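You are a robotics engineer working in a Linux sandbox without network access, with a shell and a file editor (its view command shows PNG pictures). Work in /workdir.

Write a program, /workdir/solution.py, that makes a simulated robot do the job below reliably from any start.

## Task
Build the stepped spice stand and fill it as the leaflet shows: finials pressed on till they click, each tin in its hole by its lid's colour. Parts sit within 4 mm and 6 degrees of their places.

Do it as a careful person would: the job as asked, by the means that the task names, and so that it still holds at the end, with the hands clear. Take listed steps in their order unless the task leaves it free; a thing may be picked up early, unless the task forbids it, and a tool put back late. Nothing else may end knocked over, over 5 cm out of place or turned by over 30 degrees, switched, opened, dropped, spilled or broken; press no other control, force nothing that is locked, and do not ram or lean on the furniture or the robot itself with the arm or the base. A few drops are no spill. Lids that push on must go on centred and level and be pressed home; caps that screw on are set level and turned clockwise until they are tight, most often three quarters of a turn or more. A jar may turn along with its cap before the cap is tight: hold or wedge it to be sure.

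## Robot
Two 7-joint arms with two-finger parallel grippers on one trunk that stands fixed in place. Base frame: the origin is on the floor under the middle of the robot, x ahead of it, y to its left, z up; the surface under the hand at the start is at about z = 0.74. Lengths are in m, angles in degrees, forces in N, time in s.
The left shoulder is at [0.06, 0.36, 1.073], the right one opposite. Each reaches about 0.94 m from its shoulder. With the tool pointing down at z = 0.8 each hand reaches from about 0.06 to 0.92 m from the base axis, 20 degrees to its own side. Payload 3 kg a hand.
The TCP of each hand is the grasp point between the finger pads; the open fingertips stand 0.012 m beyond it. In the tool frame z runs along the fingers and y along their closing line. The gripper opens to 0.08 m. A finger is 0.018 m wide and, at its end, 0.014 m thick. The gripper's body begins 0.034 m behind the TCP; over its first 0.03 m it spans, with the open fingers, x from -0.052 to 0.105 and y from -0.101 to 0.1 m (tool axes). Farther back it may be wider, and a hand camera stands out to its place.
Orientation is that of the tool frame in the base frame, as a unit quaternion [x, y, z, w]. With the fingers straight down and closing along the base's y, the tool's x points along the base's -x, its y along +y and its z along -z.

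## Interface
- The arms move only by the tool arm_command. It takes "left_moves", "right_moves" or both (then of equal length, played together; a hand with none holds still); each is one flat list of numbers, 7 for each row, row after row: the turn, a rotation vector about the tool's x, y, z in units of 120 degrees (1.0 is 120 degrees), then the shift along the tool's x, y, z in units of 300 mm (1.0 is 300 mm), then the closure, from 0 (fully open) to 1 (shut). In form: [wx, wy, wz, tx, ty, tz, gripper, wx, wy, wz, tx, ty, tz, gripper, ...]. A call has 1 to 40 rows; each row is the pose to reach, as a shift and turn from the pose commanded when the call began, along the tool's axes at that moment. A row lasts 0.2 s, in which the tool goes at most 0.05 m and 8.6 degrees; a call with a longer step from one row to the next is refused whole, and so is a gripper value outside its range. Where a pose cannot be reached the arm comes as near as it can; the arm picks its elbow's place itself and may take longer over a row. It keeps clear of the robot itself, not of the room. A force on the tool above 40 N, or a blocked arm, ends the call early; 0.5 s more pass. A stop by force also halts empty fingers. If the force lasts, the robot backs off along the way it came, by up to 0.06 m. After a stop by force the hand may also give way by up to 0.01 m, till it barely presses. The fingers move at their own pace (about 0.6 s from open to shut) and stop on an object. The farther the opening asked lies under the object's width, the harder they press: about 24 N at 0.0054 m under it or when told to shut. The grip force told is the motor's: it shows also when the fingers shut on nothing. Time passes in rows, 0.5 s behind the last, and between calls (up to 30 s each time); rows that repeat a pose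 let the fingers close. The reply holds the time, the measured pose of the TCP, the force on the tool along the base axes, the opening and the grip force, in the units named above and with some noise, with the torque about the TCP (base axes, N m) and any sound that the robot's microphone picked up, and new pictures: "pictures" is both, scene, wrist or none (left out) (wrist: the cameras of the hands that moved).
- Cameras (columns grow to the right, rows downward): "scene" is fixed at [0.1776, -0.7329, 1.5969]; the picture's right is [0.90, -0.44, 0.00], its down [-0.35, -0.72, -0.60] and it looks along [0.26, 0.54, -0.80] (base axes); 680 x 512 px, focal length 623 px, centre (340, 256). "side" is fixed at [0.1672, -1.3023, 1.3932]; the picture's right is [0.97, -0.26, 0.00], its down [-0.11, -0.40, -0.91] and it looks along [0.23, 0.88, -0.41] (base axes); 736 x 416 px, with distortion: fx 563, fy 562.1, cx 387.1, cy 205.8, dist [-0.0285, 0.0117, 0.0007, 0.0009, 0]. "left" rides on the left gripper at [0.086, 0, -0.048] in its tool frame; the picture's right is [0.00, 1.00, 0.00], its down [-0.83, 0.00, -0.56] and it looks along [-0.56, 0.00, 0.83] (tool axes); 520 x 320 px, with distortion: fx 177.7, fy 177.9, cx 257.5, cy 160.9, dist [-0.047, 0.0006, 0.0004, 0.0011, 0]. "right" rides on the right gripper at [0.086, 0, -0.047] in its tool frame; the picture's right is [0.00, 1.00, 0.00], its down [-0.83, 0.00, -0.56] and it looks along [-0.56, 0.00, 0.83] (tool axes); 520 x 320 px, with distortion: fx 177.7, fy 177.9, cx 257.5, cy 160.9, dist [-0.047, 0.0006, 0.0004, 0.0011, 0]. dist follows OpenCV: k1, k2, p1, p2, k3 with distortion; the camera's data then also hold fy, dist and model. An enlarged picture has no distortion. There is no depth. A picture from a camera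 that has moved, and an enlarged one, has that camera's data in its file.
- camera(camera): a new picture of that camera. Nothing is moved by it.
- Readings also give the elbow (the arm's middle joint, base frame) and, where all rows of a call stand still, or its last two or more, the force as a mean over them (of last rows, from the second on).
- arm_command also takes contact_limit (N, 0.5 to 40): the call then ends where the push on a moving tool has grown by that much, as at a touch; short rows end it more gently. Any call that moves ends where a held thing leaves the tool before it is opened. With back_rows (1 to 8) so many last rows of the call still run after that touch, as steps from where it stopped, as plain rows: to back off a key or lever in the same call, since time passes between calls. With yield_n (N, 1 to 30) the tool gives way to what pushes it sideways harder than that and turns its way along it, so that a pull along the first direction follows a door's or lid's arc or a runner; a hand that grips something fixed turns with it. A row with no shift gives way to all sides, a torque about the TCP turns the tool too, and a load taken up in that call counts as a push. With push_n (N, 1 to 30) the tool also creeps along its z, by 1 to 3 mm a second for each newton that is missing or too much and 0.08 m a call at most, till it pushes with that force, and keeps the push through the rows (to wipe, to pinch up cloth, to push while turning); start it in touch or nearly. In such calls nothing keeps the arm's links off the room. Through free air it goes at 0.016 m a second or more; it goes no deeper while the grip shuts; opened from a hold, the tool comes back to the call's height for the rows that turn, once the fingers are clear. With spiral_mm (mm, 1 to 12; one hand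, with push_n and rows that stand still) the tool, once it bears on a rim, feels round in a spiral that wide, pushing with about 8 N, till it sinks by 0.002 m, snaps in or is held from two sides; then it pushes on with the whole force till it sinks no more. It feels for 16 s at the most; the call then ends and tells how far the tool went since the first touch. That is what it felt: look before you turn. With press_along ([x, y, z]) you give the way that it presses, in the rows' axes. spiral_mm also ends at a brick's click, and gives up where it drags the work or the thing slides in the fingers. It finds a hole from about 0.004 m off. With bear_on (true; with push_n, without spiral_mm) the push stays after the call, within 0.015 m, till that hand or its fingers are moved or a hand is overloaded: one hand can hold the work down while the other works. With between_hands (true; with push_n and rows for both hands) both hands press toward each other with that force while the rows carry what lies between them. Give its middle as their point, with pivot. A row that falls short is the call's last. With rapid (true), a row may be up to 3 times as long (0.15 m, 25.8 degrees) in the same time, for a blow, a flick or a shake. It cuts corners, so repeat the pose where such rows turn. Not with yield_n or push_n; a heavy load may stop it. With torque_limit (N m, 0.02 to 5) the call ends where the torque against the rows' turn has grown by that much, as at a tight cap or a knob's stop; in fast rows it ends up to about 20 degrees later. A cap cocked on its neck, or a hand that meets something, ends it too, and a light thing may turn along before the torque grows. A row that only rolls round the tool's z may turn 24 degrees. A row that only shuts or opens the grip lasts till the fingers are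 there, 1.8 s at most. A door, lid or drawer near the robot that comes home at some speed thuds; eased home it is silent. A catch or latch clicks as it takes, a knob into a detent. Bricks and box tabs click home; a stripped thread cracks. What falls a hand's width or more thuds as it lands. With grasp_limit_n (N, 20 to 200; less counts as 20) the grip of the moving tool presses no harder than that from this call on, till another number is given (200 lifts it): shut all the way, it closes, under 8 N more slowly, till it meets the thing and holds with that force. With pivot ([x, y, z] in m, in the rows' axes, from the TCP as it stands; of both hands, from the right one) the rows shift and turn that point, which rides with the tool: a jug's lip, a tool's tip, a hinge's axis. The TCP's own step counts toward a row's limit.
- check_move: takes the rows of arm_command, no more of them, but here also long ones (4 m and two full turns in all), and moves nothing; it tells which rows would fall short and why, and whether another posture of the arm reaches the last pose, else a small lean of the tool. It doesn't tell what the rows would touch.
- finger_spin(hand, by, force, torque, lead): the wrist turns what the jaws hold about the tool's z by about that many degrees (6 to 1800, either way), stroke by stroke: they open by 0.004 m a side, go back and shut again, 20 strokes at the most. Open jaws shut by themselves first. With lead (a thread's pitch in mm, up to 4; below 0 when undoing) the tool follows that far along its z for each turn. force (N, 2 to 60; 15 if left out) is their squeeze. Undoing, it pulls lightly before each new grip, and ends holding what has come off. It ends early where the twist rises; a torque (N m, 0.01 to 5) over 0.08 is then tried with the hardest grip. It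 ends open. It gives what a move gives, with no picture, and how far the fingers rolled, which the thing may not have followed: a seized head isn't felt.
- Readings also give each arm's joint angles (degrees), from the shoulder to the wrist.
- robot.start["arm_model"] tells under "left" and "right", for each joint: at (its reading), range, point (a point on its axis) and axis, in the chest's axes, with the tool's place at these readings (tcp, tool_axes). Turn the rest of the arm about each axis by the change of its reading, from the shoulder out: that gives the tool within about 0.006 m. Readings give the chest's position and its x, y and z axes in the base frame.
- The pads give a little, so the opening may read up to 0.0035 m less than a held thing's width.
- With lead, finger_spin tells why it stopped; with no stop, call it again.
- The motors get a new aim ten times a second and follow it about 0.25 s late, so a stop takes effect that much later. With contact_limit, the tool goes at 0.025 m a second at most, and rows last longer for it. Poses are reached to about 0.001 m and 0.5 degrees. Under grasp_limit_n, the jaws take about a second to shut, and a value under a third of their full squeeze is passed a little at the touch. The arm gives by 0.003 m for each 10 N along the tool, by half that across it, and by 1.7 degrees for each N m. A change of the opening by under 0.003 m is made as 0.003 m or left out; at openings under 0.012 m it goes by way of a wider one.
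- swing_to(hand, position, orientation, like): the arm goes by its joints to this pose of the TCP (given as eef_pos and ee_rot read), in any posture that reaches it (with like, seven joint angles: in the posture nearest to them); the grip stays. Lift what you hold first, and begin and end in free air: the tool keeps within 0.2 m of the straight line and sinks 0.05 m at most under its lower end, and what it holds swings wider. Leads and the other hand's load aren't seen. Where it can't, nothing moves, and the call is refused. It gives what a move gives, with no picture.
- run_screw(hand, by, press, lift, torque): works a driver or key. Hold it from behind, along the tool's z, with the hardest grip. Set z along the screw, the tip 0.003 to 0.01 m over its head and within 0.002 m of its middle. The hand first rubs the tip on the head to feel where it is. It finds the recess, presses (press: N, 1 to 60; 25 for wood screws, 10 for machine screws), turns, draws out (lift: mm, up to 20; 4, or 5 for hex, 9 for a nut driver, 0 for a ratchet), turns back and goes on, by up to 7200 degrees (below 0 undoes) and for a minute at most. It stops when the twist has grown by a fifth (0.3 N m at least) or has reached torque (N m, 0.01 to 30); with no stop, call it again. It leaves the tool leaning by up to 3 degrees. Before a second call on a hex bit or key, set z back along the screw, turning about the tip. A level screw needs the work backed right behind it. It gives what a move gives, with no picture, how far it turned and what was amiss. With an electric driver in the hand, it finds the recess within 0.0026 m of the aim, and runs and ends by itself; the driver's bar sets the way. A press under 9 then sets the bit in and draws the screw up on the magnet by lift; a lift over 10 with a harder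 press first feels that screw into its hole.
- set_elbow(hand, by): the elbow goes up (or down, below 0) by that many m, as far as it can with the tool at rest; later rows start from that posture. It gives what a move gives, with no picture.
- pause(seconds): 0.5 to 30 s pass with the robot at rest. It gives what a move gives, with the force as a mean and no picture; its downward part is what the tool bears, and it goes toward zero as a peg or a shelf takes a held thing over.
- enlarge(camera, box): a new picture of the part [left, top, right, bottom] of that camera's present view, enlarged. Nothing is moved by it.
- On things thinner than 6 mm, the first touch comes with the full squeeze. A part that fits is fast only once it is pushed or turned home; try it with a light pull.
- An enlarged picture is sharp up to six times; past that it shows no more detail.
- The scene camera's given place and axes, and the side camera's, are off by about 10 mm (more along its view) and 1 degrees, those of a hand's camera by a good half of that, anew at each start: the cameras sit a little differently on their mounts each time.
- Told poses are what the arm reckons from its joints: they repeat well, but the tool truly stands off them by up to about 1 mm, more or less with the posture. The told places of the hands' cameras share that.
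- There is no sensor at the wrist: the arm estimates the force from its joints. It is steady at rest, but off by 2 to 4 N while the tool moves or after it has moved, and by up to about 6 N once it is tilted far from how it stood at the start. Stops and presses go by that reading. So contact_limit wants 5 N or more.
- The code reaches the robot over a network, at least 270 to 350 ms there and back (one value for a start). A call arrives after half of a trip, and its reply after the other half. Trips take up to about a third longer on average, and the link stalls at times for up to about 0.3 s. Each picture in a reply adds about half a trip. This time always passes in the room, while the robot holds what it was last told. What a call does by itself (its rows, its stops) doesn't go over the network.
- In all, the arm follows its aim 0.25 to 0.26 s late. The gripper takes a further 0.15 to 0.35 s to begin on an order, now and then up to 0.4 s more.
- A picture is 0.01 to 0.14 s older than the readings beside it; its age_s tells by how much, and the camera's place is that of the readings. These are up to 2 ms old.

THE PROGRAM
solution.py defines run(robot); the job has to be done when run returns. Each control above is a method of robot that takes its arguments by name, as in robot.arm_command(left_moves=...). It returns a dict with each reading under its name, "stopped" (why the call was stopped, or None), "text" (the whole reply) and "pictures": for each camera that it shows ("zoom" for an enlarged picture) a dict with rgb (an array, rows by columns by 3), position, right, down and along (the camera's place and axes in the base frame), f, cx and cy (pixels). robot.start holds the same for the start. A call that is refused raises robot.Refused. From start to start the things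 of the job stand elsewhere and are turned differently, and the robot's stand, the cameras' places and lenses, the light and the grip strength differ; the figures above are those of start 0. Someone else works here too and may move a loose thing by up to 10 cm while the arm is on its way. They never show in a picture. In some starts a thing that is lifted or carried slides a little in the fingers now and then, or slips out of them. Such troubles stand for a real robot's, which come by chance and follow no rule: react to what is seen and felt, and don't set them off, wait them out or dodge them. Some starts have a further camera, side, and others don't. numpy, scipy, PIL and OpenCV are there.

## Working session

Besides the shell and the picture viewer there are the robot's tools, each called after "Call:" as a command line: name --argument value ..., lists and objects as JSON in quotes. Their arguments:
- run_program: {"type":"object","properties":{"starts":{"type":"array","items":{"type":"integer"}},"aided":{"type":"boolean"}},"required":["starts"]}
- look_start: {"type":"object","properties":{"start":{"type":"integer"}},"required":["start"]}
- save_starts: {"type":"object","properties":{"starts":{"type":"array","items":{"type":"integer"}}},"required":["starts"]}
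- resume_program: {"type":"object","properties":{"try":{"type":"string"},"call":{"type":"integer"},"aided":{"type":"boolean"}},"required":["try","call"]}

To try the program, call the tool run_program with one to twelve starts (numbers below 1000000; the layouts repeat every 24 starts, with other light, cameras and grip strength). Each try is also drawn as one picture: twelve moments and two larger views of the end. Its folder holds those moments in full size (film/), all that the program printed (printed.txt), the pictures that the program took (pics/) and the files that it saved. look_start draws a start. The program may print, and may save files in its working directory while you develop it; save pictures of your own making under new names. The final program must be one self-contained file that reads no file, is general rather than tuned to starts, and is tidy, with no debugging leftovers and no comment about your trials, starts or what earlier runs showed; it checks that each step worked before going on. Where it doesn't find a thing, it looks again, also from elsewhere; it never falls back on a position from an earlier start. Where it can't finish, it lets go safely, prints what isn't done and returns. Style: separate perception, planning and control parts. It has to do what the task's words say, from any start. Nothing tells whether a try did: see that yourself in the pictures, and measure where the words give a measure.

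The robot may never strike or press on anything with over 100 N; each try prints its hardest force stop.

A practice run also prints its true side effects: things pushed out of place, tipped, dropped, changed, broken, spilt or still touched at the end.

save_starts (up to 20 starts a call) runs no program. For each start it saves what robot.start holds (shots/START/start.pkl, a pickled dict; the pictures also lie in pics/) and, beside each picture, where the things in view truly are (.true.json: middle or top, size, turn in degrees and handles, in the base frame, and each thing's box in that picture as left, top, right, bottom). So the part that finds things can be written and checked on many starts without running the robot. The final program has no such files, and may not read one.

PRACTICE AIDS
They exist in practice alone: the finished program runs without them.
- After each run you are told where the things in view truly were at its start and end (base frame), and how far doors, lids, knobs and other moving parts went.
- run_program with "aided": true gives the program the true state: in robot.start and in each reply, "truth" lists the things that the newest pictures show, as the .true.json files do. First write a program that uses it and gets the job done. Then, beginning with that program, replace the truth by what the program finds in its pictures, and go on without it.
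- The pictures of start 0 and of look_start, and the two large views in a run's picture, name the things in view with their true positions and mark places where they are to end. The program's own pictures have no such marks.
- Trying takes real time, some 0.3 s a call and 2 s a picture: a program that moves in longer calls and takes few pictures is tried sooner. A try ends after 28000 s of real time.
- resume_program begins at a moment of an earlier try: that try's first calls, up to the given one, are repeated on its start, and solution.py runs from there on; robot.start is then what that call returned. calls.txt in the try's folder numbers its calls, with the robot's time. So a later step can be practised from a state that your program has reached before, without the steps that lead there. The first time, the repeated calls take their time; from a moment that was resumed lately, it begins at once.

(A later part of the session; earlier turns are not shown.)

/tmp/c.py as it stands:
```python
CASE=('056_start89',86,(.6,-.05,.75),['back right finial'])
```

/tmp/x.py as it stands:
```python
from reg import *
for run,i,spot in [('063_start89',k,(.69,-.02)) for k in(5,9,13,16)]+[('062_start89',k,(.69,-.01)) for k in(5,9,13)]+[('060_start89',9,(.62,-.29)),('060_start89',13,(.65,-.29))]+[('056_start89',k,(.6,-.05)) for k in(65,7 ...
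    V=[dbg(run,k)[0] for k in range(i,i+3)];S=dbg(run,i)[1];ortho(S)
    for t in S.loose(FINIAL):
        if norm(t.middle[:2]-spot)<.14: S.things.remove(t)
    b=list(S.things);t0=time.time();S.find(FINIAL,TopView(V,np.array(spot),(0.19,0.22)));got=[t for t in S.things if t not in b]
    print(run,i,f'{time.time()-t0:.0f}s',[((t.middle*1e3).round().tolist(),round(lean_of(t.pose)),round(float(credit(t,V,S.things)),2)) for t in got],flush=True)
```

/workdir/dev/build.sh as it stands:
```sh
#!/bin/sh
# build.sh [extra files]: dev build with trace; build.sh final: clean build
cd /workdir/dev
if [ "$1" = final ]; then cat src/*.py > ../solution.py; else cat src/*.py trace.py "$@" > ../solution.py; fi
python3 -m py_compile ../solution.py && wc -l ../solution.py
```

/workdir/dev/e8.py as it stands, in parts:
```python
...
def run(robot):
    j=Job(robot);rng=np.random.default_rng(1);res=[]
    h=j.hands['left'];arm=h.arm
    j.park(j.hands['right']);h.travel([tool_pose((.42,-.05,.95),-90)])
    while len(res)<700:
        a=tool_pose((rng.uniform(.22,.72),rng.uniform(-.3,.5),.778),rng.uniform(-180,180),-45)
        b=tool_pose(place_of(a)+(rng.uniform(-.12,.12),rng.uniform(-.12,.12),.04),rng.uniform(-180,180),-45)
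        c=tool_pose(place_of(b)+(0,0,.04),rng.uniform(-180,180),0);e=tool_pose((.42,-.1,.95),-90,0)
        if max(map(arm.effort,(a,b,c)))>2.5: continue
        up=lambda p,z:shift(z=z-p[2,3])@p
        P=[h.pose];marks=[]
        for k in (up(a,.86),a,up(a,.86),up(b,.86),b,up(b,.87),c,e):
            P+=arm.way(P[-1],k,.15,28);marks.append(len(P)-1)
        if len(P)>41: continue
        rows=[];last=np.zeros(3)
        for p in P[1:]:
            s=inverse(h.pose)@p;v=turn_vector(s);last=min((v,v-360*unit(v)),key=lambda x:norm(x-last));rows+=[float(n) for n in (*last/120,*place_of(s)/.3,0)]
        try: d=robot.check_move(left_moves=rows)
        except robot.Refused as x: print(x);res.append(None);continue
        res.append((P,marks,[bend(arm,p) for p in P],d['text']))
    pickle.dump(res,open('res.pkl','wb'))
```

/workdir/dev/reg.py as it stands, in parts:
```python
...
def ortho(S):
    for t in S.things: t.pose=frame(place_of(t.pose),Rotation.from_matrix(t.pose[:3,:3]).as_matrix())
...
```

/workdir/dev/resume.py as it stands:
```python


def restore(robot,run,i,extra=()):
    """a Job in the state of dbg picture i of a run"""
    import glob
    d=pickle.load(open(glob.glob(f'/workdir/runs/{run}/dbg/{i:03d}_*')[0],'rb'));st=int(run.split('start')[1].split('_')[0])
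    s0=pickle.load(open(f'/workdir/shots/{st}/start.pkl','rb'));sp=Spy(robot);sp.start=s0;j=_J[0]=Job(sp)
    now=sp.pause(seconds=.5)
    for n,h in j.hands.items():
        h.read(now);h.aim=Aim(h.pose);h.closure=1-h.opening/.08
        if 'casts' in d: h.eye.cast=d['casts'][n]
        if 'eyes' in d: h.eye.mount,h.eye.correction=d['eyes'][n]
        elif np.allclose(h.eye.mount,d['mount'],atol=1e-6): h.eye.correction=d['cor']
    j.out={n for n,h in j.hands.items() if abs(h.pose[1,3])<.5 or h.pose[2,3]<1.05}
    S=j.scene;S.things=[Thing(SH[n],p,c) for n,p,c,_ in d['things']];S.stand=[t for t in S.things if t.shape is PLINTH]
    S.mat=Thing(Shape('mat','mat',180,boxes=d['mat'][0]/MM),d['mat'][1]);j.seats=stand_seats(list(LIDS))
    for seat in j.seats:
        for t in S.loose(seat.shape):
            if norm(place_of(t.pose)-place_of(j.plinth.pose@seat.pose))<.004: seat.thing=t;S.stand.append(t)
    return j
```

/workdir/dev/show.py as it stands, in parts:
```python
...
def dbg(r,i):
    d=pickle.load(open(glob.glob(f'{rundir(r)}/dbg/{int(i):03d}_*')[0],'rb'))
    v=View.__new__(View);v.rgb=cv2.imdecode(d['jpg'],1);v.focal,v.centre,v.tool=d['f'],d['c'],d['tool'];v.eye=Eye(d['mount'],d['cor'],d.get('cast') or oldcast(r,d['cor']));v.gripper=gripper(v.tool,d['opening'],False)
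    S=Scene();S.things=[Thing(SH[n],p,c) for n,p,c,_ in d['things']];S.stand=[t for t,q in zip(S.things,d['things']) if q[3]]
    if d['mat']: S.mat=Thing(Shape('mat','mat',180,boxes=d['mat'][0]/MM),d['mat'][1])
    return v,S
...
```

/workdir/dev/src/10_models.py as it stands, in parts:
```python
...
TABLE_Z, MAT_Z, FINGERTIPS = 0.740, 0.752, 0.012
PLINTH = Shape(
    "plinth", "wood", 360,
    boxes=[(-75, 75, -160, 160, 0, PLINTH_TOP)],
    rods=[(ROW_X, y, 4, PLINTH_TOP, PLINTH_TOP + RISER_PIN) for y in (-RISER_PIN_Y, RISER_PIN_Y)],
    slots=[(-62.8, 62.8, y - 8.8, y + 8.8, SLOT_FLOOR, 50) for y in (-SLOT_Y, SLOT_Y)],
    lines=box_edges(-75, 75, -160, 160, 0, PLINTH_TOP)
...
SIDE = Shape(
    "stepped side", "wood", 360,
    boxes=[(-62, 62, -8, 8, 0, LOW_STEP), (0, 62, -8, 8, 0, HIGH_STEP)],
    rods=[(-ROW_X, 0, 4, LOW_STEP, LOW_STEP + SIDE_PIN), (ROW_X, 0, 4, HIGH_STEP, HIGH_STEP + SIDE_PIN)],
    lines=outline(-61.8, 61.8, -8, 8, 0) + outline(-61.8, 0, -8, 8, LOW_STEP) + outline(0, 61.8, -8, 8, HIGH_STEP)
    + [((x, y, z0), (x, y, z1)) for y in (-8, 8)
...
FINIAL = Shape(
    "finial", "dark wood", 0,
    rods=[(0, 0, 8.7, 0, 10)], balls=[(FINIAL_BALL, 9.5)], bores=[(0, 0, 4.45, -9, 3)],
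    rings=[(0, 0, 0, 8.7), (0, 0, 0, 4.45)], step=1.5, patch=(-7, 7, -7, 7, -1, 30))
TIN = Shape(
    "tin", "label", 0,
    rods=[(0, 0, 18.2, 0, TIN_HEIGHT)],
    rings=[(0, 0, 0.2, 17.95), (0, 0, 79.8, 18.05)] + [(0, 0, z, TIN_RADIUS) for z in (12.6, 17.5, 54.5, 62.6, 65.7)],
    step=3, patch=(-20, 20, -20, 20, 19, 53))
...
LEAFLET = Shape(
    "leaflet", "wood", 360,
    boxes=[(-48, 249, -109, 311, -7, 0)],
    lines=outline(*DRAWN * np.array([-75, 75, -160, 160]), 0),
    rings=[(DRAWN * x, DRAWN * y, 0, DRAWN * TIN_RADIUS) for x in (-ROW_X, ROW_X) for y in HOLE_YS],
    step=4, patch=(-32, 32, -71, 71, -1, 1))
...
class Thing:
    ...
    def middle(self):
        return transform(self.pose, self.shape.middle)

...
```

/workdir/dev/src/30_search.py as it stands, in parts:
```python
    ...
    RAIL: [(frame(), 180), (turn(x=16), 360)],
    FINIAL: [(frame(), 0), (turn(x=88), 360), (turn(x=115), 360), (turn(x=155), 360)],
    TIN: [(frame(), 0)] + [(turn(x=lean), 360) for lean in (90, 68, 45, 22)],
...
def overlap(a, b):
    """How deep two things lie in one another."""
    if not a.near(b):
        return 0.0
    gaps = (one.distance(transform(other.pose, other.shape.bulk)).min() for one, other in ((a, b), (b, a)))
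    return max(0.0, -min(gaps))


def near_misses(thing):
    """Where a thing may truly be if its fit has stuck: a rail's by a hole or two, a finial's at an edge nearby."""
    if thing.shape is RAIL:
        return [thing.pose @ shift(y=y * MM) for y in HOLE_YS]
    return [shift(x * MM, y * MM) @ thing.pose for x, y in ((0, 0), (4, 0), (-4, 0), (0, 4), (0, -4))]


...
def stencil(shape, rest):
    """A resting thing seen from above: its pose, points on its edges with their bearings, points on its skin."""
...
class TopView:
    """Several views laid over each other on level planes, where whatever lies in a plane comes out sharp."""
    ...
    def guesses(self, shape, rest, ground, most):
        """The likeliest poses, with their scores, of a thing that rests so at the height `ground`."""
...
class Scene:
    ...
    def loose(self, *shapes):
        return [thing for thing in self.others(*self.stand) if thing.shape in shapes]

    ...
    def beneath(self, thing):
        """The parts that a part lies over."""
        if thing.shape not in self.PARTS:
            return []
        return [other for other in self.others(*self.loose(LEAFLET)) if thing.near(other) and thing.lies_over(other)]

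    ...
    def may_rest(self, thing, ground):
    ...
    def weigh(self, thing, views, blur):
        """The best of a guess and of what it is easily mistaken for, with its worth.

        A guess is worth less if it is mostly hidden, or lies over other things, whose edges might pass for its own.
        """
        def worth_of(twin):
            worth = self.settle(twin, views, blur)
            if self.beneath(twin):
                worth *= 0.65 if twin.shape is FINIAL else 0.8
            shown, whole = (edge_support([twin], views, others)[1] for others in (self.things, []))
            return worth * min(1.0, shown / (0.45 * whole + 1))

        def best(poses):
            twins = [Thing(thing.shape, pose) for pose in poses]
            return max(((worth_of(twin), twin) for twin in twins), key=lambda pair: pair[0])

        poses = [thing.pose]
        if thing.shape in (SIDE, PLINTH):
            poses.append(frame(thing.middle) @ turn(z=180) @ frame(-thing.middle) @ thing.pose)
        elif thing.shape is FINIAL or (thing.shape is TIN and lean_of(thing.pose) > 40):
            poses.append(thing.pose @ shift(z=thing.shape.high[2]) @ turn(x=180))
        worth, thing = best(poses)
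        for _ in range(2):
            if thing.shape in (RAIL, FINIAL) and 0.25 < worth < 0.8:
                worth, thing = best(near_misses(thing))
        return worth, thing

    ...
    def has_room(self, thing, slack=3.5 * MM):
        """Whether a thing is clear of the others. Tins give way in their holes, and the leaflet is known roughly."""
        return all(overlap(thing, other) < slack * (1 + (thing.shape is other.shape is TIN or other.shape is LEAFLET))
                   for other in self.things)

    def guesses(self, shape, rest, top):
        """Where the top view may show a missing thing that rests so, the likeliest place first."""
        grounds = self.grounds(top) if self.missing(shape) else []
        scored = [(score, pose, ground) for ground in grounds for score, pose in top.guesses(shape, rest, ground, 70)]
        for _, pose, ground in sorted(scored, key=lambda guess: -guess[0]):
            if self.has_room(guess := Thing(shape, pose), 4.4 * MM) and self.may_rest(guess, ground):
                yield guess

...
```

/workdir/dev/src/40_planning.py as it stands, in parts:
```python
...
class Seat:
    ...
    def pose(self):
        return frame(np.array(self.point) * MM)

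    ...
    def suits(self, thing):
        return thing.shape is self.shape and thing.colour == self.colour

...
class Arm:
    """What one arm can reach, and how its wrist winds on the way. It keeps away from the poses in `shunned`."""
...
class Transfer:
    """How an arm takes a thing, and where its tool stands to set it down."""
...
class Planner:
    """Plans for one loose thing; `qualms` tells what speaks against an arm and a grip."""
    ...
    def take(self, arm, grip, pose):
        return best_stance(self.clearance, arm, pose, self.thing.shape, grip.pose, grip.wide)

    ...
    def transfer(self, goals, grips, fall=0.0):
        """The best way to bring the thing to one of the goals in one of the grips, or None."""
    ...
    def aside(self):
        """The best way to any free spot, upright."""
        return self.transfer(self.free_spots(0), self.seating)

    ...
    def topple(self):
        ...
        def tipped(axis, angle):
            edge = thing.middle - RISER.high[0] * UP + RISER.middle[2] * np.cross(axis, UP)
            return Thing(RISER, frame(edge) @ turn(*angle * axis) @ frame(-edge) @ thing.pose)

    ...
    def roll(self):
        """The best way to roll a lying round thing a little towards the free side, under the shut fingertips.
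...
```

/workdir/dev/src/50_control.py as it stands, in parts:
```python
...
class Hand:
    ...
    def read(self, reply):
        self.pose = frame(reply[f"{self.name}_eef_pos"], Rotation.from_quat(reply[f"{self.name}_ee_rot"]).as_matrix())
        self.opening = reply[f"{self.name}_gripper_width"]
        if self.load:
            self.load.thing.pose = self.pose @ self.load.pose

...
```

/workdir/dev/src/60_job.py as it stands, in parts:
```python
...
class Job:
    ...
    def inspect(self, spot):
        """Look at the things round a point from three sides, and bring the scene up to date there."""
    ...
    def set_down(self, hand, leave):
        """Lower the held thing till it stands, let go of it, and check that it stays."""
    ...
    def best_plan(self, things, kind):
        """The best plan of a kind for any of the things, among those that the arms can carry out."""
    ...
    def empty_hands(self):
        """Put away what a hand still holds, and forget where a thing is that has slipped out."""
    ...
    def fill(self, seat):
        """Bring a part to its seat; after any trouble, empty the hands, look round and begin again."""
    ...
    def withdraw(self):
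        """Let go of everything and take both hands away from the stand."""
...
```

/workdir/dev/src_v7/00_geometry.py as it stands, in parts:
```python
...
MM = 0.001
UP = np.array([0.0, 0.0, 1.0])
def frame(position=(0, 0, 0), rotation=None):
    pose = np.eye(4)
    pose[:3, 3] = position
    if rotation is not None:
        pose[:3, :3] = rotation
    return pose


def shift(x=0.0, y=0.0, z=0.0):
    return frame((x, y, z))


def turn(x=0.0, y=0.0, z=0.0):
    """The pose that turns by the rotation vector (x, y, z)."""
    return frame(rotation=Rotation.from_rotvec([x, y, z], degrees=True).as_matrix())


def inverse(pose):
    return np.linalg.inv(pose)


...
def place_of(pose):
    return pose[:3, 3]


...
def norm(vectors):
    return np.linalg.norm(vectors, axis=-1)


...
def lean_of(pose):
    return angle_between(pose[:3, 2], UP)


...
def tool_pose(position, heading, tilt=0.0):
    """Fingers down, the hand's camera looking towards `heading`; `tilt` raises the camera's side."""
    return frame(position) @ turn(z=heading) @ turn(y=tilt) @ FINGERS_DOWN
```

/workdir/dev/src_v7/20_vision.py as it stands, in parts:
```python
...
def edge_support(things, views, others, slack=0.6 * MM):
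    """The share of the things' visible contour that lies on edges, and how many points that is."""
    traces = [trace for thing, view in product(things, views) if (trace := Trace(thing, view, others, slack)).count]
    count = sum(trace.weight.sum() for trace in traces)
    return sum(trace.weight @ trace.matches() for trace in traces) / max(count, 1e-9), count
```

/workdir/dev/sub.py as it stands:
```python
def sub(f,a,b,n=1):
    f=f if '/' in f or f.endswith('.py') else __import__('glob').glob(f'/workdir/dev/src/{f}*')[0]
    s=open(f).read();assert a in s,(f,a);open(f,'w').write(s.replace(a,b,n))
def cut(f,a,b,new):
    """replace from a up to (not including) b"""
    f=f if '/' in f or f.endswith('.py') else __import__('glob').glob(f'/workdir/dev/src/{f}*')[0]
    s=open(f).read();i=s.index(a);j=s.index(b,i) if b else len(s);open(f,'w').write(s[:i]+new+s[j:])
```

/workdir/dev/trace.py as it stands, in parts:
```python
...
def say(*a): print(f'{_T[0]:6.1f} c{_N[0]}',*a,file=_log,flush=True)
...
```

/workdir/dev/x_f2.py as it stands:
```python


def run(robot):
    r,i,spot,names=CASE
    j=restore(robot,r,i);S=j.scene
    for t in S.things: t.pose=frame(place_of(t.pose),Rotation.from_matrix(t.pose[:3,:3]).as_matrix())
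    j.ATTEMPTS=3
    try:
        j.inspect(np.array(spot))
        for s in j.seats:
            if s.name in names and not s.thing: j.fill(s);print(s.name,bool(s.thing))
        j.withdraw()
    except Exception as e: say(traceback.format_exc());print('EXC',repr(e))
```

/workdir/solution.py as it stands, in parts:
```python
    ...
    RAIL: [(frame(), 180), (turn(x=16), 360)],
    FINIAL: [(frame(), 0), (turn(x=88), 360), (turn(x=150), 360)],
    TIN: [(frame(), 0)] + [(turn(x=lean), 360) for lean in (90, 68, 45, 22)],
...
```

```bash
cd /workdir/dev; cat > /tmp/ed.py <<'EOF'
from sub import *
sub('00','''def inverse(pose):''','''def about(point, motion):
    """The same turn, about a point instead of the origin."""
    return frame(point) @ motion @ frame(-point)


def inverse(pose):''')
sub('40','frame(edge) @ turn(*angle * axis) @ frame(-edge) @ thing.pose','about(edge, turn(*angle * axis)) @ thing.pose')
sub('30','(turn(x=115), 360), (turn(x=155), 360)','(turn(x=150), 360)')
cut('30','''        poses = [thing.pose]
        if thing.shape in (SIDE''','''        for _ in range(2):''','''        worth, thing = best(look_alikes(thing))
''')
sub('30','''def near_misses(thing):''','''def look_alikes(thing):
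    """A thing's pose and those that are easily mistaken for it: end for end, or a finial with its collar raised."""
    poses = [thing.pose]
    if thing.shape in (SIDE, PLINTH):
        poses.append(about(thing.middle, turn(z=180)) @ thing.pose)
    elif thing.shape is FINIAL or (thing.shape is TIN and lean_of(thing.pose) > 40):
        poses.append(thing.pose @ about(thing.shape.middle, turn(x=180)))
    if thing.shape is FINIAL and abs(lean_of(thing.pose) - 90) < 10:
        poses += [about(thing.middle + MM * UP, turn(*20 * np.cross(UP, pose[:3, 2]))) @ pose for pose in poses]
    return poses


def near_misses(thing):''')
sub('30','about(thing.middle + MM * UP, turn(*20 * np.cross(UP, pose[:3, 2])))','about(thing.middle, turn(*20 * np.cross(UP, pose[:3, 2])))')
EOF
./py /tmp/ed.py; grep -n -A22 "def weigh" src/30_search.py; ./py /tmp/x.py
```

```text
295:    def weigh(self, thing, views, blur):
296-        """The best of a guess and of what it is easily mistaken for, with its worth.
297-
298-        A guess is worth less if it is mostly hidden, or lies over other things, whose edges might pass for its own.
299-        """
300-        def worth_of(twin):
301-            worth = self.settle(twin, views, blur)
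302-            if self.beneath(twin):
303-                worth *= 0.65 if twin.shape is FINIAL else 0.8
304-            shown, whole = (edge_support([twin], views, others)[1] for others in (self.things, []))
305-            return worth * min(1.0, shown / (0.45 * whole + 1))
306-
307-        def best(poses):
308-            twins = [Thing(thing.shape, pose) for pose in poses]
309-            return max(((worth_of(twin), twin) for twin in twins), key=lambda pair: pair[0])
310-
311-        worth, thing = best(look_alikes(thing))
312-        for _ in range(2):
313-            if thing.shape in (RAIL, FINIAL) and 0.25 < worth < 0.8:
314-                worth, thing = best(near_misses(thing))
315-        return worth, thing
316-
317-    def fit_held(self, thing, tool, views, blur):
063_start89 5 7s [([695.0, -27.0, 763.0], 112, 0.75)]
063_start89 9 9s [([696.0, -27.0, 761.0], 106, 0.74)]
063_start89 13 8s [([695.0, -27.0, 762.0], 111, 0.77)]
063_start89 16 8s [([719.0, -18.0, 761.0], 90, 0.75)]
062_start89 5 7s [([696.0, -24.0, 761.0], 88, 0.71)]
062_start89 9 1s [([694.0, -4.0, 763.0], 179, 0.78)]
062_start89 13 8s [([699.0, -13.0, 761.0], 89, 0.78)]
060_start89 9 1s [([611.0, -297.0, 764.0], 178, 0.86)]
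060_start89 13 1s [([652.0, -297.0, 764.0], 179, 0.86)]
056_start89 65 2s [([599.0, -49.0, 764.0], 149, 0.76)]
056_start89 79 11s [([600.0, -49.0, 764.0], 149, 0.73)]
056_start89 88 12s [([600.0, -49.0, 764.0], 149, 0.75)]
056_start89 92 12s [([599.0, -49.0, 764.0], 149, 0.77)]
056_start89 100 12s [([599.0, -49.0, 765.0], 150, 0.75)]
056_start89 57 12s [([599.0, -49.0, 763.0], 150, 0.87)]
056_start89 71 13s [([600.0, -49.0, 764.0], 150, 0.86)]
```

```bash
cd /workdir/dev; cat > /tmp/ed.py <<'EOF'
from sub import *
sub('30','''    elif thing.shape is FINIAL or (thing.shape is TIN and lean_of(thing.pose) > 40):''','''    elif (thing.shape is FINIAL and lean < 100) or (thing.shape is TIN and lean > 40):''')
sub('30','''    poses = [thing.pose]
    if thing.shape in (SIDE''','''    poses, lean = [thing.pose], lean_of(thing.pose)
    if thing.shape in (SIDE''')
sub('30','abs(lean_of(thing.pose) - 90) < 10','abs(lean - 90) < 10')
EOF
./py /tmp/ed.py; echo "CASE=('056_start89',137,(.8,-.1,.75),['red tin'])" > /tmp/c.py; ./build.sh resume.py /tmp/c.py x_f2.py
```

```text
2209 ../solution.py
```

Call:
resume_program --try "056_start89" --call 329

```text
start 89: the program ran to its end; ended at 857 s after 54 calls; force stops 0; side effects: none; picture: runs/064_start89/film.png
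truly, at the start (base frame, m): rack plinth middle [0.514, -0.045, 0.769], turned -90.0 degrees; stepped side middle [0.504, -0.245, 0.799], turned -90.0 degrees; stepped side middle [0.504, -0.295, 0.799], turned -90.0 degrees; riser block middle [0.686, -0.415, 0.769], turned 157.0 degrees; holed rail middle [0.647, -0.045, 0.756], turned -90.0 degrees; holed rail middle [0.757, -0.044, 0.756], turned 84.0 degrees; basil tin middle [0.665, 0.168, 0.792], turned -105.0 degrees; caraway tin middle [0.519, 0.268, 0.792], turned 93.0 degrees; chilli tin middle [0.591, 0.256, 0.792], turned -125.0 degrees; fennel tin middle [0.737, 0.207, 0.792], turned -13.0 degrees; juniper tin middle [0.444, 0.255, 0.792], turned -31.0 degrees; mace tin middle [0.597, 0.168, 0.792], turned -71.0 degrees; mustard tin middle [0.762, 0.337, 0.758], turned -180.0 degrees; nigella tin middle [0.461, 0.168, 0.792], turned -88.0 degrees; sesame tin middle [0.705, 0.289, 0.78], turned 165.0 degrees; sumac tin middle [0.529, 0.168, 0.792], turned -105.0 degrees
truly, at the end (base frame, m): rack plinth middle [0.514, -0.045, 0.769], turned -90.0 degrees; stepped side middle [0.513, -0.181, 0.807], turned -90.0 degrees; stepped side middle [0.513, 0.092, 0.807], turned -90.0 degrees; riser block middle [0.544, -0.044, 0.789], turned -90.0 degrees; holed rail middle [0.482, -0.045, 0.806], turned 90.0 degrees; holed rail middle [0.544, -0.045, 0.841], turned 90.0 degrees; basil tin middle [0.472, 0.147, 0.77], turned -69.0 degrees; caraway tin middle [0.519, 0.268, 0.792], turned 93.0 degrees; chilli tin middle [0.482, 0.005, 0.812], turned -80.0 degrees; fennel tin middle [0.737, 0.207, 0.792], turned -13.0 degrees; juniper tin middle [0.444, 0.255, 0.792], turned -31.0 degrees; mace tin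 middle [0.597, 0.168, 0.792], turned -71.0 degrees; mustard tin middle [0.762, 0.337, 0.758], turned -180.0 degrees; nigella tin middle [0.454, 0.179, 0.792], turned -92.0 degrees; sesame tin middle [0.705, 0.289, 0.78], turned 165.0 degrees; sumac tin middle [0.552, 0.177, 0.792], turned -59.0 degrees
red tin True
```

```bash
cd /workdir/dev; grep -v "    arm" ../runs/064_start89/trace.txt | cut -c1-200; grep -B2 -A1 push_n ../runs/064_start89/trace.txt | cut -c1-200
```

```text
 670.0 c1    pau r 1 [0 0 0] {'seconds': 0.5} -> [ 359.6 -560.3 1079.7] F [-0.2, -2.5, 0.6] w 0.024 0.1 q [-18, -35, -14, 150, -9, 65, -26]
 680.7 c8 INSPECT [ 0.8 -0.1] gone ['red tin'] new [] missing {'tin': 1} #1
 703.6 c14 INSPECT [ 0.51 -0.04] gone ['finial'] new [] missing {'tin': 1, 'finial': 1} #4
 740.6 c20 INSPECT [ 0.48 -0.03] gone [] new [] missing {'tin': 1, 'finial': 1} #7
 777.3 c26 INSPECT [ 0.73 -0.03] gone [] new [('finial', [599.0, -49.0, 764.0], 150)] missing {'tin': 1} #10
 801.4 c32 INSPECT [ 0.48 -0.29] gone [] new [] missing {'tin': 1} #13
 825.5 c39 INSPECT [0.48 0.23] gone ['purple tin', 'black tin'] new [('red tin', [591.0, 256.0, 792.0], 0), ('purple tin', [552.0, 177.0, 792.0], 0), ('black tin', [519.0, 268.0, 792.0], 0)] missing {
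 825.5 c41 TAKE red tin left 3.4 [ 0.  0. 77.] at [590.68 256.29 792.18] lean 0 -60 -15
 837.1 c45 TOOK red tin moved [ 0.37 -0.59 -0.62 -0.08  0.29  0.1 ] cr 0.9 [ 0.99 -0.12  4.47] #19
 841.6 c47 sight red tin slid [ 0.64 -0.36  0.01  0.02  0.37 -0.  ] stand [ 0.28  0.96 -0.23  0.23] goal [ 0.08  0.78 -0.29  0.23] off [-1.23 -0.33 64.47  0.13  0.23  0.  ] cr 0.83 0.8 #20
 843.8 c49 sight red tin slid [-0.13 -0.03  0.11 -0.06  0.06  0.  ] stand [ 0.34  0.02 -0.   -0.  ] goal [ 0.29 -0.07 -0.05 -0.  ] off [-0.7  -0.93 44.08 -0.16  0.16 -0.  ] cr 0.83 0.76 #21
 848.8 c50 INSERTED red tin [-0.1  -0.52  3.99 -0.22  0.18  0.  ]
 851.8 c53 SEATED red tin True [ 0.14 -0.18 -0.48  0.6   0.2   0.  ] 0.85 #22 cpu 116
```

```bash
cd /workdir/dev; cat > x_g1.py <<'EOF'


def run(robot):
    j=restore(robot,'056_start89',86);S=j.scene
    for t in S.things: t.pose=frame(place_of(t.pose),Rotation.from_matrix(t.pose[:3,:3]).as_matrix())
    j.ATTEMPTS=3
    try:
        t=[t for t in S.loose(TIN) if lean_of(t.pose)>60][0]
        goals=[shift(.735,-.1,MAT_Z)@turn(z=h)@stencil(TIN,1)[0] for h in(2,182)]
        plan=j.best_plan([t],lambda p:p.transfer(goals,p.leaning));j.set_down(j.take(plan),plan.leave)
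        h=j.hands['right'];h.closure=1.0
        for k in range(3):
            if t.middle[2]<.765: break
            top=tool_pose(t.middle+(-.012,0,.017),0,-12)@shift(z=-FINGERTIPS)
            j.roll(Transfer(0,h.arm,t,None,top,shift(x=.05)@top))
            t=[x for x in S.loose(TIN) if x.colour==t.colour][0];say('NOW',t.middle,lean_of(t.pose))
        say('GUTTER')
        for s in j.seats:
            if s.suits(t): j.fill(s);print(s.name,bool(s.thing))
        j.withdraw()
    except Exception as e: say(traceback.format_exc());print('EXC',repr(e))
EOF
./build.sh resume.py x_g1.py
```

```text
2216 ../solution.py
```

Call:
resume_program --try "056_start89" --call 217

```text
start 89: the program ran to its end; ended at 421 s after 1 calls; force stops 0; side effects: none; picture: runs/065_start89/film.png
truly, at the start (base frame, m): rack plinth middle [0.514, -0.045, 0.769], turned -90.0 degrees; stepped side middle [0.504, -0.245, 0.799], turned -90.0 degrees; stepped side middle [0.504, -0.295, 0.799], turned -90.0 degrees; riser block middle [0.686, -0.415, 0.769], turned 157.0 degrees; holed rail middle [0.647, -0.045, 0.756], turned -90.0 degrees; holed rail middle [0.757, -0.044, 0.756], turned 84.0 degrees; basil tin middle [0.665, 0.168, 0.792], turned -105.0 degrees; caraway tin middle [0.519, 0.268, 0.792], turned 93.0 degrees; chilli tin middle [0.591, 0.256, 0.792], turned -125.0 degrees; fennel tin middle [0.737, 0.207, 0.792], turned -13.0 degrees; juniper tin middle [0.444, 0.255, 0.792], turned -31.0 degrees; mace tin middle [0.597, 0.168, 0.792], turned -71.0 degrees; mustard tin middle [0.762, 0.337, 0.758], turned -180.0 degrees; nigella tin middle [0.461, 0.168, 0.792], turned -88.0 degrees; sesame tin middle [0.705, 0.289, 0.78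], turned 165.0 degrees; sumac tin middle [0.529, 0.168, 0.792], turned -105.0 degrees
truly, at the end (base frame, m): rack plinth middle [0.514, -0.045, 0.769], turned -90.0 degrees; stepped side middle [0.513, -0.181, 0.807], turned -90.0 degrees; stepped side middle [0.513, 0.093, 0.807], turned -90.0 degrees; riser block middle [0.544, -0.044, 0.789], turned -90.0 degrees; holed rail middle [0.482, -0.044, 0.806], turned 90.0 degrees; holed rail middle [0.544, -0.044, 0.841], turned 90.0 degrees; basil tin middle [0.665, 0.168, 0.792], turned -105.0 degrees; caraway tin middle [0.519, 0.268, 0.792], turned 93.0 degrees; chilli tin middle [0.591, 0.256, 0.792], turned -125.0 degrees; fennel tin middle [0.737, 0.207, 0.792], turned -13.0 degrees; juniper tin middle [0.444, 0.255, 0.792], turned -31.0 degrees; mace tin middle [0.597, 0.168, 0.792], turned -71.0 degrees; mustard tin middle [0.762, 0.337, 0.758], turned -180.0 degrees; nigella tin middle [0.461, 0.168, 0.792], turned -88.0 degrees; sesame tin middle [0.705, 0.289, 0.78], turned 165.0 degrees; sumac tin middle [0.529, 0.168, 0.792], turned -105.0 degrees
EXC AttributeError("'NoneType' object has no attribute 'thing'")
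```

```bash
cd /workdir/dev; cat > /tmp/x.py <<'EOF'
from reg import *
v,S=dbg('056_start89',86);ortho(S)
arms=[Arm(n,(0,0,1.073)) for n in('right','left')]
t=[t for t in S.loose(TIN) if lean_of(t.pose)>60][0];print(t.name,t.middle,S.loose(LEAFLET)[0].corners)
P=Planner(S,arms,t,lambda a,g:0)
for xy in((.735,-.1),(.735,0),(.70,0),(.68,.02),(.72,.03)):
    goals=[shift(*xy,MAT_Z)@turn(z=h)@stencil(TIN,1)[0] for h in(2,182)]
    p=P.transfer(goals,P.leaning);print(xy,p and (p.cost,p.arm.name))
print(P.aside(),[P.take(arms[1],g,t.pose)[0] for g in P.grips])
EOF
./py /tmp/x.py
```

```text
yellow tin [0.762 0.338 0.757] [[ 0.824 -0.291  0.738]
 [ 0.818 -0.29   0.741]
 [ 0.842  0.129  0.75 ]
 [ 0.836  0.129  0.754]
 [ 0.968 -0.305  0.997]
 [ 0.961 -0.304  1.001]
 [ 0.986  0.115  1.01 ]
 [ 0.98   0.115  1.013]]
(0.735, -0.1) None
(0.735, 0) (np.float64(5.210297343988469), 'left')
(0.7, 0) (np.float64(4.662910148852636), 'left')
(0.68, 0.02) (np.float64(6.289228947887717), 'left')
(0.72, 0.03) (np.float64(4.570567032842713), 'left')
None [inf, inf, inf, np.float64(1.0648999454951331), np.float64(1.0648350344718804), np.float64(4.167018804717931), np.float64(3.1841793720416858), inf, inf, np.float64(1.0635628562913457), np.float64(0.12498776283222407), inf, inf, np.float64(1.0506555510210702), np.float64(0.12946366118828706)]
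```

```bash
cd /workdir/dev; sed -i 's/shift(.735,-.1,MAT_Z)/shift(.735,0,MAT_Z)/' x_g1.py; ./build.sh resume.py x_g1.py
```

```text
2216 ../solution.py
```

Call:
resume_program --try "056_start89" --call 217

```text
start 89: the program ran to its end; ended at 441 s after 9 calls; force stops 0; side effects: sr mustard is still touched; picture: runs/066_start89/film.png
truly, at the start (base frame, m): rack plinth middle [0.514, -0.045, 0.769], turned -90.0 degrees; stepped side middle [0.504, -0.245, 0.799], turned -90.0 degrees; stepped side middle [0.504, -0.295, 0.799], turned -90.0 degrees; riser block middle [0.686, -0.415, 0.769], turned 157.0 degrees; holed rail middle [0.647, -0.045, 0.756], turned -90.0 degrees; holed rail middle [0.757, -0.044, 0.756], turned 84.0 degrees; basil tin middle [0.665, 0.168, 0.792], turned -105.0 degrees; caraway tin middle [0.519, 0.268, 0.792], turned 93.0 degrees; chilli tin middle [0.591, 0.256, 0.792], turned -125.0 degrees; fennel tin middle [0.737, 0.207, 0.792], turned -13.0 degrees; juniper tin middle [0.444, 0.255, 0.792], turned -31.0 degrees; mace tin middle [0.597, 0.168, 0.792], turned -71.0 degrees; mustard tin middle [0.762, 0.337, 0.758], turned -180.0 degrees; nigella tin middle [0.461, 0.168, 0.792], turned -88.0 degrees; sesame tin middle [0.705, 0.289, 0.78], turned 165.0 degrees; sumac tin middle [0.529, 0.168, 0.792], turned -105.0 degrees
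truly, at the end (base frame, m): rack plinth middle [0.514, -0.045, 0.769], turned -90.0 degrees; stepped side middle [0.513, -0.181, 0.807], turned -90.0 degrees; stepped side middle [0.513, 0.093, 0.807], turned -90.0 degrees; riser block middle [0.544, -0.044, 0.789], turned -90.0 degrees; holed rail middle [0.482, -0.044, 0.806], turned 90.0 degrees; holed rail middle [0.544, -0.044, 0.841], turned 90.0 degrees; basil tin middle [0.665, 0.168, 0.792], turned -105.0 degrees; caraway tin middle [0.519, 0.268, 0.792], turned 93.0 degrees; chilli tin middle [0.591, 0.256, 0.792], turned -125.0 degrees; fennel tin middle [0.737, 0.207, 0.792], turned -13.0 degrees; juniper tin middle [0.444, 0.255, 0.792], turned -31.0 degrees; mace tin middle [0.597, 0.168, 0.792], turned -71.0 degrees; mustard tin middle [0.734, -0.008, 0.77], turned -178.0 degrees; nigella tin middle [0.461, 0.168, 0.792], turned -88.0 degrees; sesame tin middle [0.705, 0.289, 0.78], turned 165.0 degrees; sumac tin middle [0.529, 0.168, 0.792], turned -105.0 degrees
EXC Trouble('the yellow tin slipped out of the fingers')
```

```bash
cd /workdir/dev; cut -c1-220 ../runs/066_start89/trace.txt | head -30
```

```text
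 420.9 c1    pau r 1 [0 0 0] {'seconds': 0.5} -> [544.2  92.5 902. ] F [1.1, 0.1, -2.9] w 0.024 0.1 q [13, 36, 34, 100, -25, 52, -32]
 425.3 c2    arm r 17 [ 652.8  184.5 -176.8]  -> [ 359.3 -560.2 1078.7] F [-0.5, -1.8, 1.4] w 0.024 0.1 q [-37, -34, 3, 150, 2, 64, -35]
 425.3 c4 TAKE yellow tin left 6.2 [ 6.5  0.  66. ] at [761.5  337.79 757.3 ] lean 90 -91 -88
 430.1 c5    arm l 13 [-402.3 -194.4  274.2]  -> [762.3 364.3 806.1] F [-0.4, 0.7, 1.4] w 0.047 0.0 q [-10, 48, 11, 89, -11, 45, -85]
 433.1 c7    arm l 9 [-0.9 -0.8 42.4] {'contact_limit': 10} -> [761.4 363.6 762.9] F [-0.5, -0.3, 0.7] w 0.047 0.1 q [-9, 52, 10, 87, -12, 42, -83]
 435.2 c8    arm l 2 [ 0. -0.  0.]  -> [761.3 363.6 763. ] F [-0.5, -0.4, 0.8] w 0.0352 28.7 q [-9, 52, 10, 87, -12, 42, -84]
 435.2 c8 TOOK yellow tin moved [-0.94 -0.24 -0.56 -0.19  1.05 -0.  ] cr 0.93 [ 0.21 -1.17  4.49] #1
 440.3 c9    arm l 18 [-339.   -29.9  -32.3]  -> [734.7  24.3 800.5] F [-1.2, 1.4, 3.4] w 0.0 20.3 q [17, 58, 14, 70, -14, 53, -55] stopped in row 18 (left hand): the held thing left the tool
 440.3 c9 TROUBLE set_down the yellow tin slipped out of the fingers
 440.3 c9 Traceback (most recent call last):
  File "solution.py", line 2205, in run
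    plan=j.best_plan([t],lambda p:p.transfer(goals,p.leaning));j.set_down(j.take(plan),plan.leave)
                                                               ~~~~~~~~~~^^^^^^^^^^^^^^^^^^^^^^^^^
  File "solution.py", line 2139, in g
    try: r=f(s,*a,**k)
           ~^^^^^^^^^^
  File "solution.py", line 1877, in set_down
    self.go(hand, shift(z=20 * MM) @ leave)
    ~~~~~~~^^^^^^^^^^^^^^^^^^^^^^^^^^^^^^^^
  File "solution.py", line 1679, in go
    self.move(hand, pose)
    ~~~~~~~~~^^^^^^^^^^^^
  File "solution.py", line 1684, in move
    hand.travel(Clearance(self.scene, *apart).route(hand.arm, hand.pose, pose, opening, hand.load))
    ~~~~~~~~~~~^^^^^^^^^^^^^^^^^^^^^^^^^^^^^^^^^^^^^^^^^^^^^^^^^^^^^^^^^^^^^^^^^^^^^^^^^^^^^^^^^^^^
  File "solution.py", line 1555, in travel
    stopped = self.follow(poses + poses[-1:])["stopped"]
              ~~~~~~~~~~~^^^^^^^^^^^^^^^^^^^^
  File "solution.py", line 1549, in follow
    raise Trouble(f"the {self.load.thing.name} slipped out of the fingers", self.load.thing.middle)
```

```bash
cd /workdir/dev; python3 - <<'EOF'
s=open('x_g1.py').read()
s=s.replace("""p.leaning));j.set_down(j.take(plan),plan.leave)
""","""p.leaning))
        try: j.set_down(j.take(plan),plan.leave)
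        except Trouble as e:
            j.empty_hands();j.inspect(e.place);t=[x for x in S.loose(TIN) if x.colour==t.colour][0]
""").replace("h=j.hands['right'];h.closure=1.0","h=j.hands['left']")
open('x_g1.py','w').write(s)
EOF
./build.sh resume.py x_g1.py
```

```text
2219 ../solution.py
```

Call:
resume_program --try "056_start89" --call 217

```text
start 89: the program ran to its end; ended at 741 s after 104 calls; force stops 0; side effects: none; picture: runs/067_start89/film.png
truly, at the start (base frame, m): rack plinth middle [0.514, -0.045, 0.769], turned -90.0 degrees; stepped side middle [0.504, -0.245, 0.799], turned -90.0 degrees; stepped side middle [0.504, -0.295, 0.799], turned -90.0 degrees; riser block middle [0.686, -0.415, 0.769], turned 157.0 degrees; holed rail middle [0.647, -0.045, 0.756], turned -90.0 degrees; holed rail middle [0.757, -0.044, 0.756], turned 84.0 degrees; basil tin middle [0.665, 0.168, 0.792], turned -105.0 degrees; caraway tin middle [0.519, 0.268, 0.792], turned 93.0 degrees; chilli tin middle [0.591, 0.256, 0.792], turned -125.0 degrees; fennel tin middle [0.737, 0.207, 0.792], turned -13.0 degrees; juniper tin middle [0.444, 0.255, 0.792], turned -31.0 degrees; mace tin middle [0.597, 0.168, 0.792], turned -71.0 degrees; mustard tin middle [0.762, 0.337, 0.758], turned -180.0 degrees; nigella tin middle [0.461, 0.168, 0.792], turned -88.0 degrees; sesame tin middle [0.705, 0.289, 0.78], turned 165.0 degrees; sumac tin middle [0.529, 0.168, 0.792], turned -105.0 degrees
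truly, at the end (base frame, m): rack plinth middle [0.514, -0.045, 0.769], turned -90.0 degrees; stepped side middle [0.513, -0.181, 0.807], turned -90.0 degrees; stepped side middle [0.513, 0.093, 0.807], turned -90.0 degrees; riser block middle [0.544, -0.044, 0.789], turned -90.0 degrees; holed rail middle [0.482, -0.044, 0.806], turned 90.0 degrees; holed rail middle [0.544, -0.044, 0.841], turned 90.0 degrees; basil tin middle [0.665, 0.168, 0.792], turned -105.0 degrees; caraway tin middle [0.519, 0.268, 0.792], turned 93.0 degrees; chilli tin middle [0.591, 0.256, 0.792], turned -125.0 degrees; fennel tin middle [0.737, 0.207, 0.792], turned -13.0 degrees; juniper tin middle [0.444, 0.255, 0.792], turned -31.0 degrees; mace tin middle [0.597, 0.168, 0.792], turned -71.0 degrees; mustard tin middle [0.823, -0.004, 0.758], turned 174.0 degrees; nigella tin middle [0.461, 0.168, 0.792], turned -88.0 degrees; sesame tin middle [0.705, 0.289, 0.78], turned 165.0 degrees; sumac tin middle [0.529, 0.168, 0.792], turned -105.0 degrees
EXC IndexError('list index out of range')
```

```bash
cd /workdir/dev; grep -v "    arm" ../runs/067_start89/trace.txt | cut -c1-200 | head -30; grep -B1 -A1 push_n ../runs/067_start89/trace.txt | cut -c1-200; python3 show.py 067_start89 6 7 8 9 10 11
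```

```text
 420.9 c1    pau r 1 [0 0 0] {'seconds': 0.5} -> [544.2  92.5 902. ] F [1.1, 0.1, -2.9] w 0.024 0.1 q [13, 36, 34, 100, -25, 52, -32]
 425.3 c4 TAKE yellow tin left 6.2 [ 6.5  0.  66. ] at [761.5  337.79 757.3 ] lean 90 -91 -88
 435.3 c8 TOOK yellow tin moved [-0.89 -0.23 -0.6  -0.2   1.01 -0.  ] cr 0.91 [ 0.21 -1.15  4.5 ] #1
 446.3 c13 SETDOWN
 474.8 c26 INSPECT [ 0.74 -0.  ] gone ['yellow tin', 'finial'] new [('yellow tin', [755.0, -2.0, 770.0], 90), ('finial', [600.0, -49.0, 762.0], 149)] missing {} #2
 474.8 c26 ROLLED yellow tin left [720.73  -2.26 798.26   0.   168.     0.  ] [770.73  -2.26 798.26]
 474.8 c26 NOW [ 0.76 -0.    0.77] 89.92587894742041
 514.9 c39 INSPECT [ 0.76 -0.  ] gone ['yellow tin'] new [] missing {'tin': 1} #5
 540.9 c45 INSPECT [ 0.73 -0.03] gone [] new [] missing {'tin': 1} #8
 565.8 c51 INSPECT [0.73 0.23] gone [] new [] missing {'tin': 1} #11
 591.2 c57 INSPECT [ 0.48 -0.03] gone [] new [] missing {'tin': 1} #14
 616.7 c64 INSPECT [ 0.73 -0.29] gone [] new [] missing {'tin': 1} #17
 640.5 c71 INSPECT [0.48 0.23] gone [] new [] missing {'tin': 1} #20
 664.2 c78 INSPECT [ 0.48 -0.29] gone [] new [] missing {'tin': 1} #23
 687.5 c85 INSPECT [0.73 0.45] gone [] new [] missing {'tin': 1} #26
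 709.5 c91 INSPECT [0.48 0.45] gone [] new [] missing {'tin': 1} #29
 729.5 c98 INSPECT [ 0.73 -0.55] gone [] new [] missing {'tin': 1} #32
 740.5 c104 INSPECT [ 0.48 -0.55] gone [] new [] missing {'tin': 1} #35
 740.5 c104 ROLLED yellow tin left [740.99  -2.09 798.29   0.   168.     0.  ] [790.99  -2.09 798.29]
 740.5 c104 Traceback (most recent call last):
  File "solution.py", line 2214, in run
    t=[x for x in S.loose(TIN) if x.colour==t.colour][0];say('NOW',t.middle,lean_of(t.pose))
      ~~~~~~~~~~~~~~~~~~~~~~~~~~~~~~~~~~~~~~~~~~~~~~~^^^
IndexError: list index out of range

 455.9 c16    arm l 19 [ 5.7 -0.  27.8] {'contact_limit': 5} -> [721.3  -2.5 798.1] F [1.6, 1.1, 1.0] w 0.0 20.3 q [34, 53, -6, 83, -3, 34, 33] stopped in row 18 (left hand): LIM
 459.5 c17    arm l 14 [-16.3   0.1   3.5] {'push_n': 5, 'press_along': [0.21087646368324295, -0.002413745137734582, 0.9775097395416884]} -> [737.5  -2.5 799.9] F [-0.7, 0.2, 5.9] w 0.0 21.1 q [33, 55
 463.1 c18    arm l 14 [-16.3   0.1   3.4] {'push_n': 5, 'press_along': [0.20287131652151486, -0.006579059160555232, 0.9791833050626368]} -> [754.6  -2.5 801.4] F [0.3, -0.8, 5.2] w 0.0 20.1 q [32, 58
 466.7 c19    arm l 14 [-16.3   0.1   3.4] {'push_n': 5, 'press_along': [0.20287131652151486, -0.006579059160555232, 0.9791833050626368]} -> [771.2  -1.8 801.6] F [0.2, -0.6, 2.5] w 0.0 20.6 q [31, 62
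 468.7 c20    arm l 6 [ -8.1   0.2 -39.2]  -> [770.7  -1.9 839. ] F [0.4, -0.3, 0.8] w 0.0 20.5 q [31, 57, -5, 67, -2, 46, 30]
--
 494.9 c29    arm l 19 [ 5.8 -0.2 27.1] {'contact_limit': 5} -> [741.4  -2.4 798.4] F [1.6, -0.7, 0.6] w 0.0 20.1 q [32, 56, -5, 77, -3, 37, 33] stopped in row 16 (left hand): LIM
 498.5 c30    arm l 14 [-16.3  -0.1   3.5] {'push_n': 5, 'press_along': [0.21087646368324295, 0.002413745137734582, 0.9775097395416884]} -> [758.3  -2.3 800.3] F [-0.6, 0.0, 5.9] w 0.0 20.9 q [32, 59,
 502.1 c31    arm l 14 [-16.3  -0.1   3.5] {'push_n': 5, 'press_along': [0.21282475344901244, 0.00042821881981692654, 0.9770902931397945]} -> [774.6  -2.3 801.7] F [-0.5, 0.6, 4.7] w 0.0 20.5 q [31, 6
 505.7 c32    arm l 14 [-16.3  -0.1   3.5] {'push_n': 5, 'press_along': [0.21087962244854044, 0.000636457613023764, 0.9775118310064935]} -> [791.5  -2.5 801. ] F [1.7, 0.4, 3.3] w 0.0 20.4 q [30, 66, 
 507.7 c33    arm l 6 [ -8.5  -0.1 -39.1]  -> [790.7  -3.  838.1] F [1.1, -0.1, 1.8] w 0.0 20.3 q [30, 62, -4, 58, -3, 49, 30]
```

View /tmp/a.png

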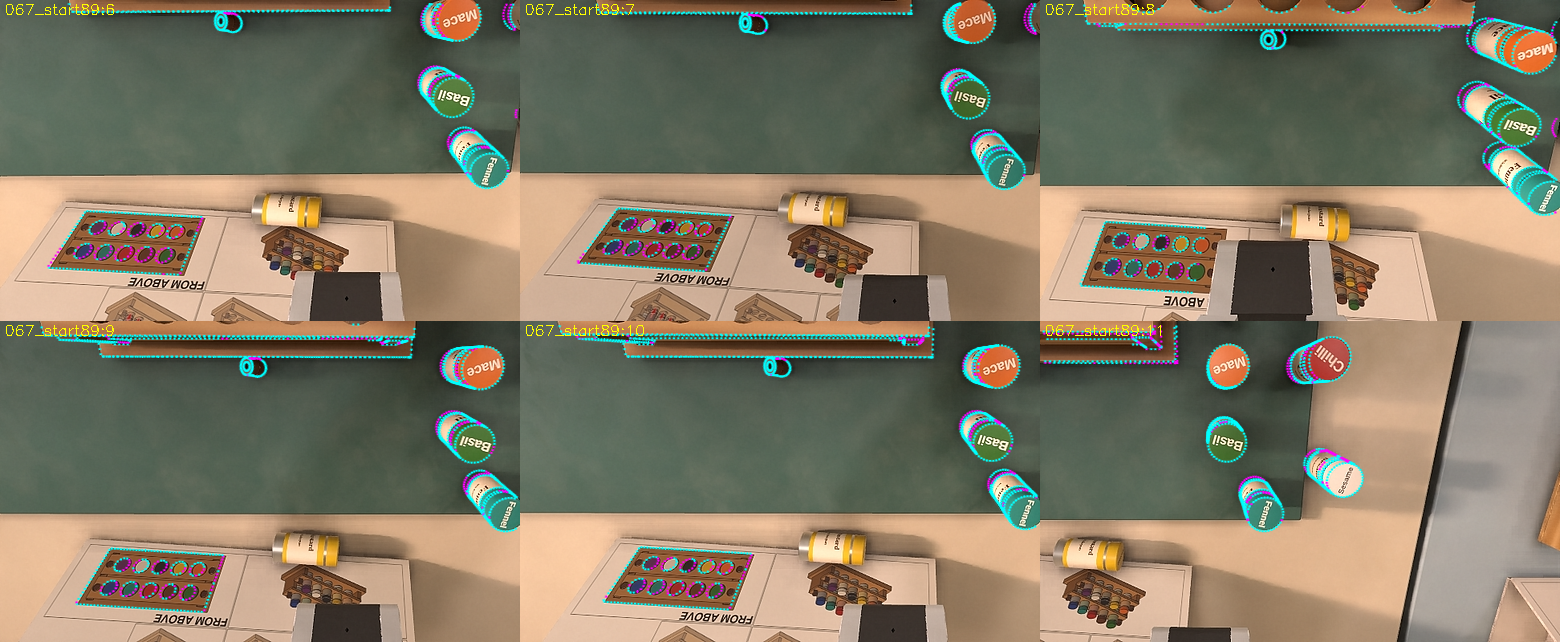

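```bash
cd /workdir/dev; cat > /tmp/x.py <<'EOF'
from reg import *
for run,i,spot in [('067_start89',5,(.76,0)),('067_start89',8,(.73,-.03)),('067_start89',11,(.73,.23))]:
    V=[dbg(run,k)[0] for k in range(i,i+3)];S=dbg(run,i)[1];ortho(S);L=S.loose(LEAFLET)[0]
    top=TopView(V,np.array(spot),(0.19,0.22))
    g=top.guesses(TIN,1,TABLE_Z,70)
    for k,(s,p) in enumerate(g):
        t=Thing(TIN,p)
        if norm(t.middle[:2]-(.823,-.004))<.02: print(k,round(s,2),t.middle*1e3,overlap(t,L)*1e3,S.has_room(t,4.4*MM),S.may_rest(t,TABLE_Z),[(round(w,2),x.middle*1e3,overlap(x,L)*1e3) for w,x in[S.weigh(t,V,3*MM)]])
    t=Thing(TIN,shift(.823,-.004,TABLE_Z)@turn(z=174)@stencil(TIN,1)[0]);w,x=S.weigh(t,V,3*MM);print('true',w,x.middle,overlap(x,L),edge_support([x],V,S.things),edge_support([x],V,[]),S.beneath(x))
print(L.corners,lean_of(L.pose))
EOF
./py /tmp/x.py
```

```text
0 0.24 [815.169  -3.151 758.2  ] 2.6082744161403797 True True [(np.float64(0.82), array([824.175,  -3.164, 757.658]), np.float64(10.055976711736193))]
2 0.21 [815.169 -15.651 758.2  ] 2.993608548126636 True True [(np.float64(0.56), array([823.084, -16.529, 757.796]), np.float64(9.47416422805113))]
4 0.18 [827.247  -4.339 758.2  ] 12.937940564224478 False True [(np.float64(0.82), array([824.205,  -3.174, 757.595]), np.float64(10.147044012439403))]
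18 0.12 [817.416  10.645 758.2  ] 2.6058069333528224 True True [(np.float64(0.36), array([821.832,  10.613, 758.502]), np.float64(7.607136584794477))]
true 0.8176090245738062 [ 0.824 -0.003  0.758] 0.010100786736539222 (np.float64(0.8176090245738062), np.float64(354.1844055588955)) (np.float64(0.806080572503361), np.float64(371.94597152882824)) []
0 0.23 [815.169  -3.151 758.2  ] 2.6082744161399356 True True [(np.float64(0.82), array([824.021,  -3.521, 757.575]), np.float64(10.267905432430794))]
2 0.19 [815.169 -15.651 758.2  ] 2.993608548126081 True True [(np.float64(0.57), array([822.556, -16.92 , 757.944]), np.float64(9.415108563774977))]
true 0.8223407984613335 [ 0.824 -0.004  0.758] 0.010337475419656702 (np.float64(0.8223407984613335), np.float64(337.8397106921078)) (np.float64(0.8150036248349858), np.float64(355.3959256578431)) []
true 0.8454348000885696 [ 0.824 -0.003  0.758] 0.009800747719039568 (np.float64(0.8454348000885696), np.float64(413.89844931081444)) (np.float64(0.8438254982190634), np.float64(449.0726492121866)) []
[[ 0.824 -0.291  0.738]
 [ 0.818 -0.29   0.741]
 [ 0.842  0.129  0.75 ]
 [ 0.836  0.129  0.754]
 [ 0.968 -0.305  0.997]
 [ 0.961 -0.304  1.001]
 [ 0.986  0.115  1.01 ]
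 [ 0.98   0.115  1.013]] 60.96766334620394
```

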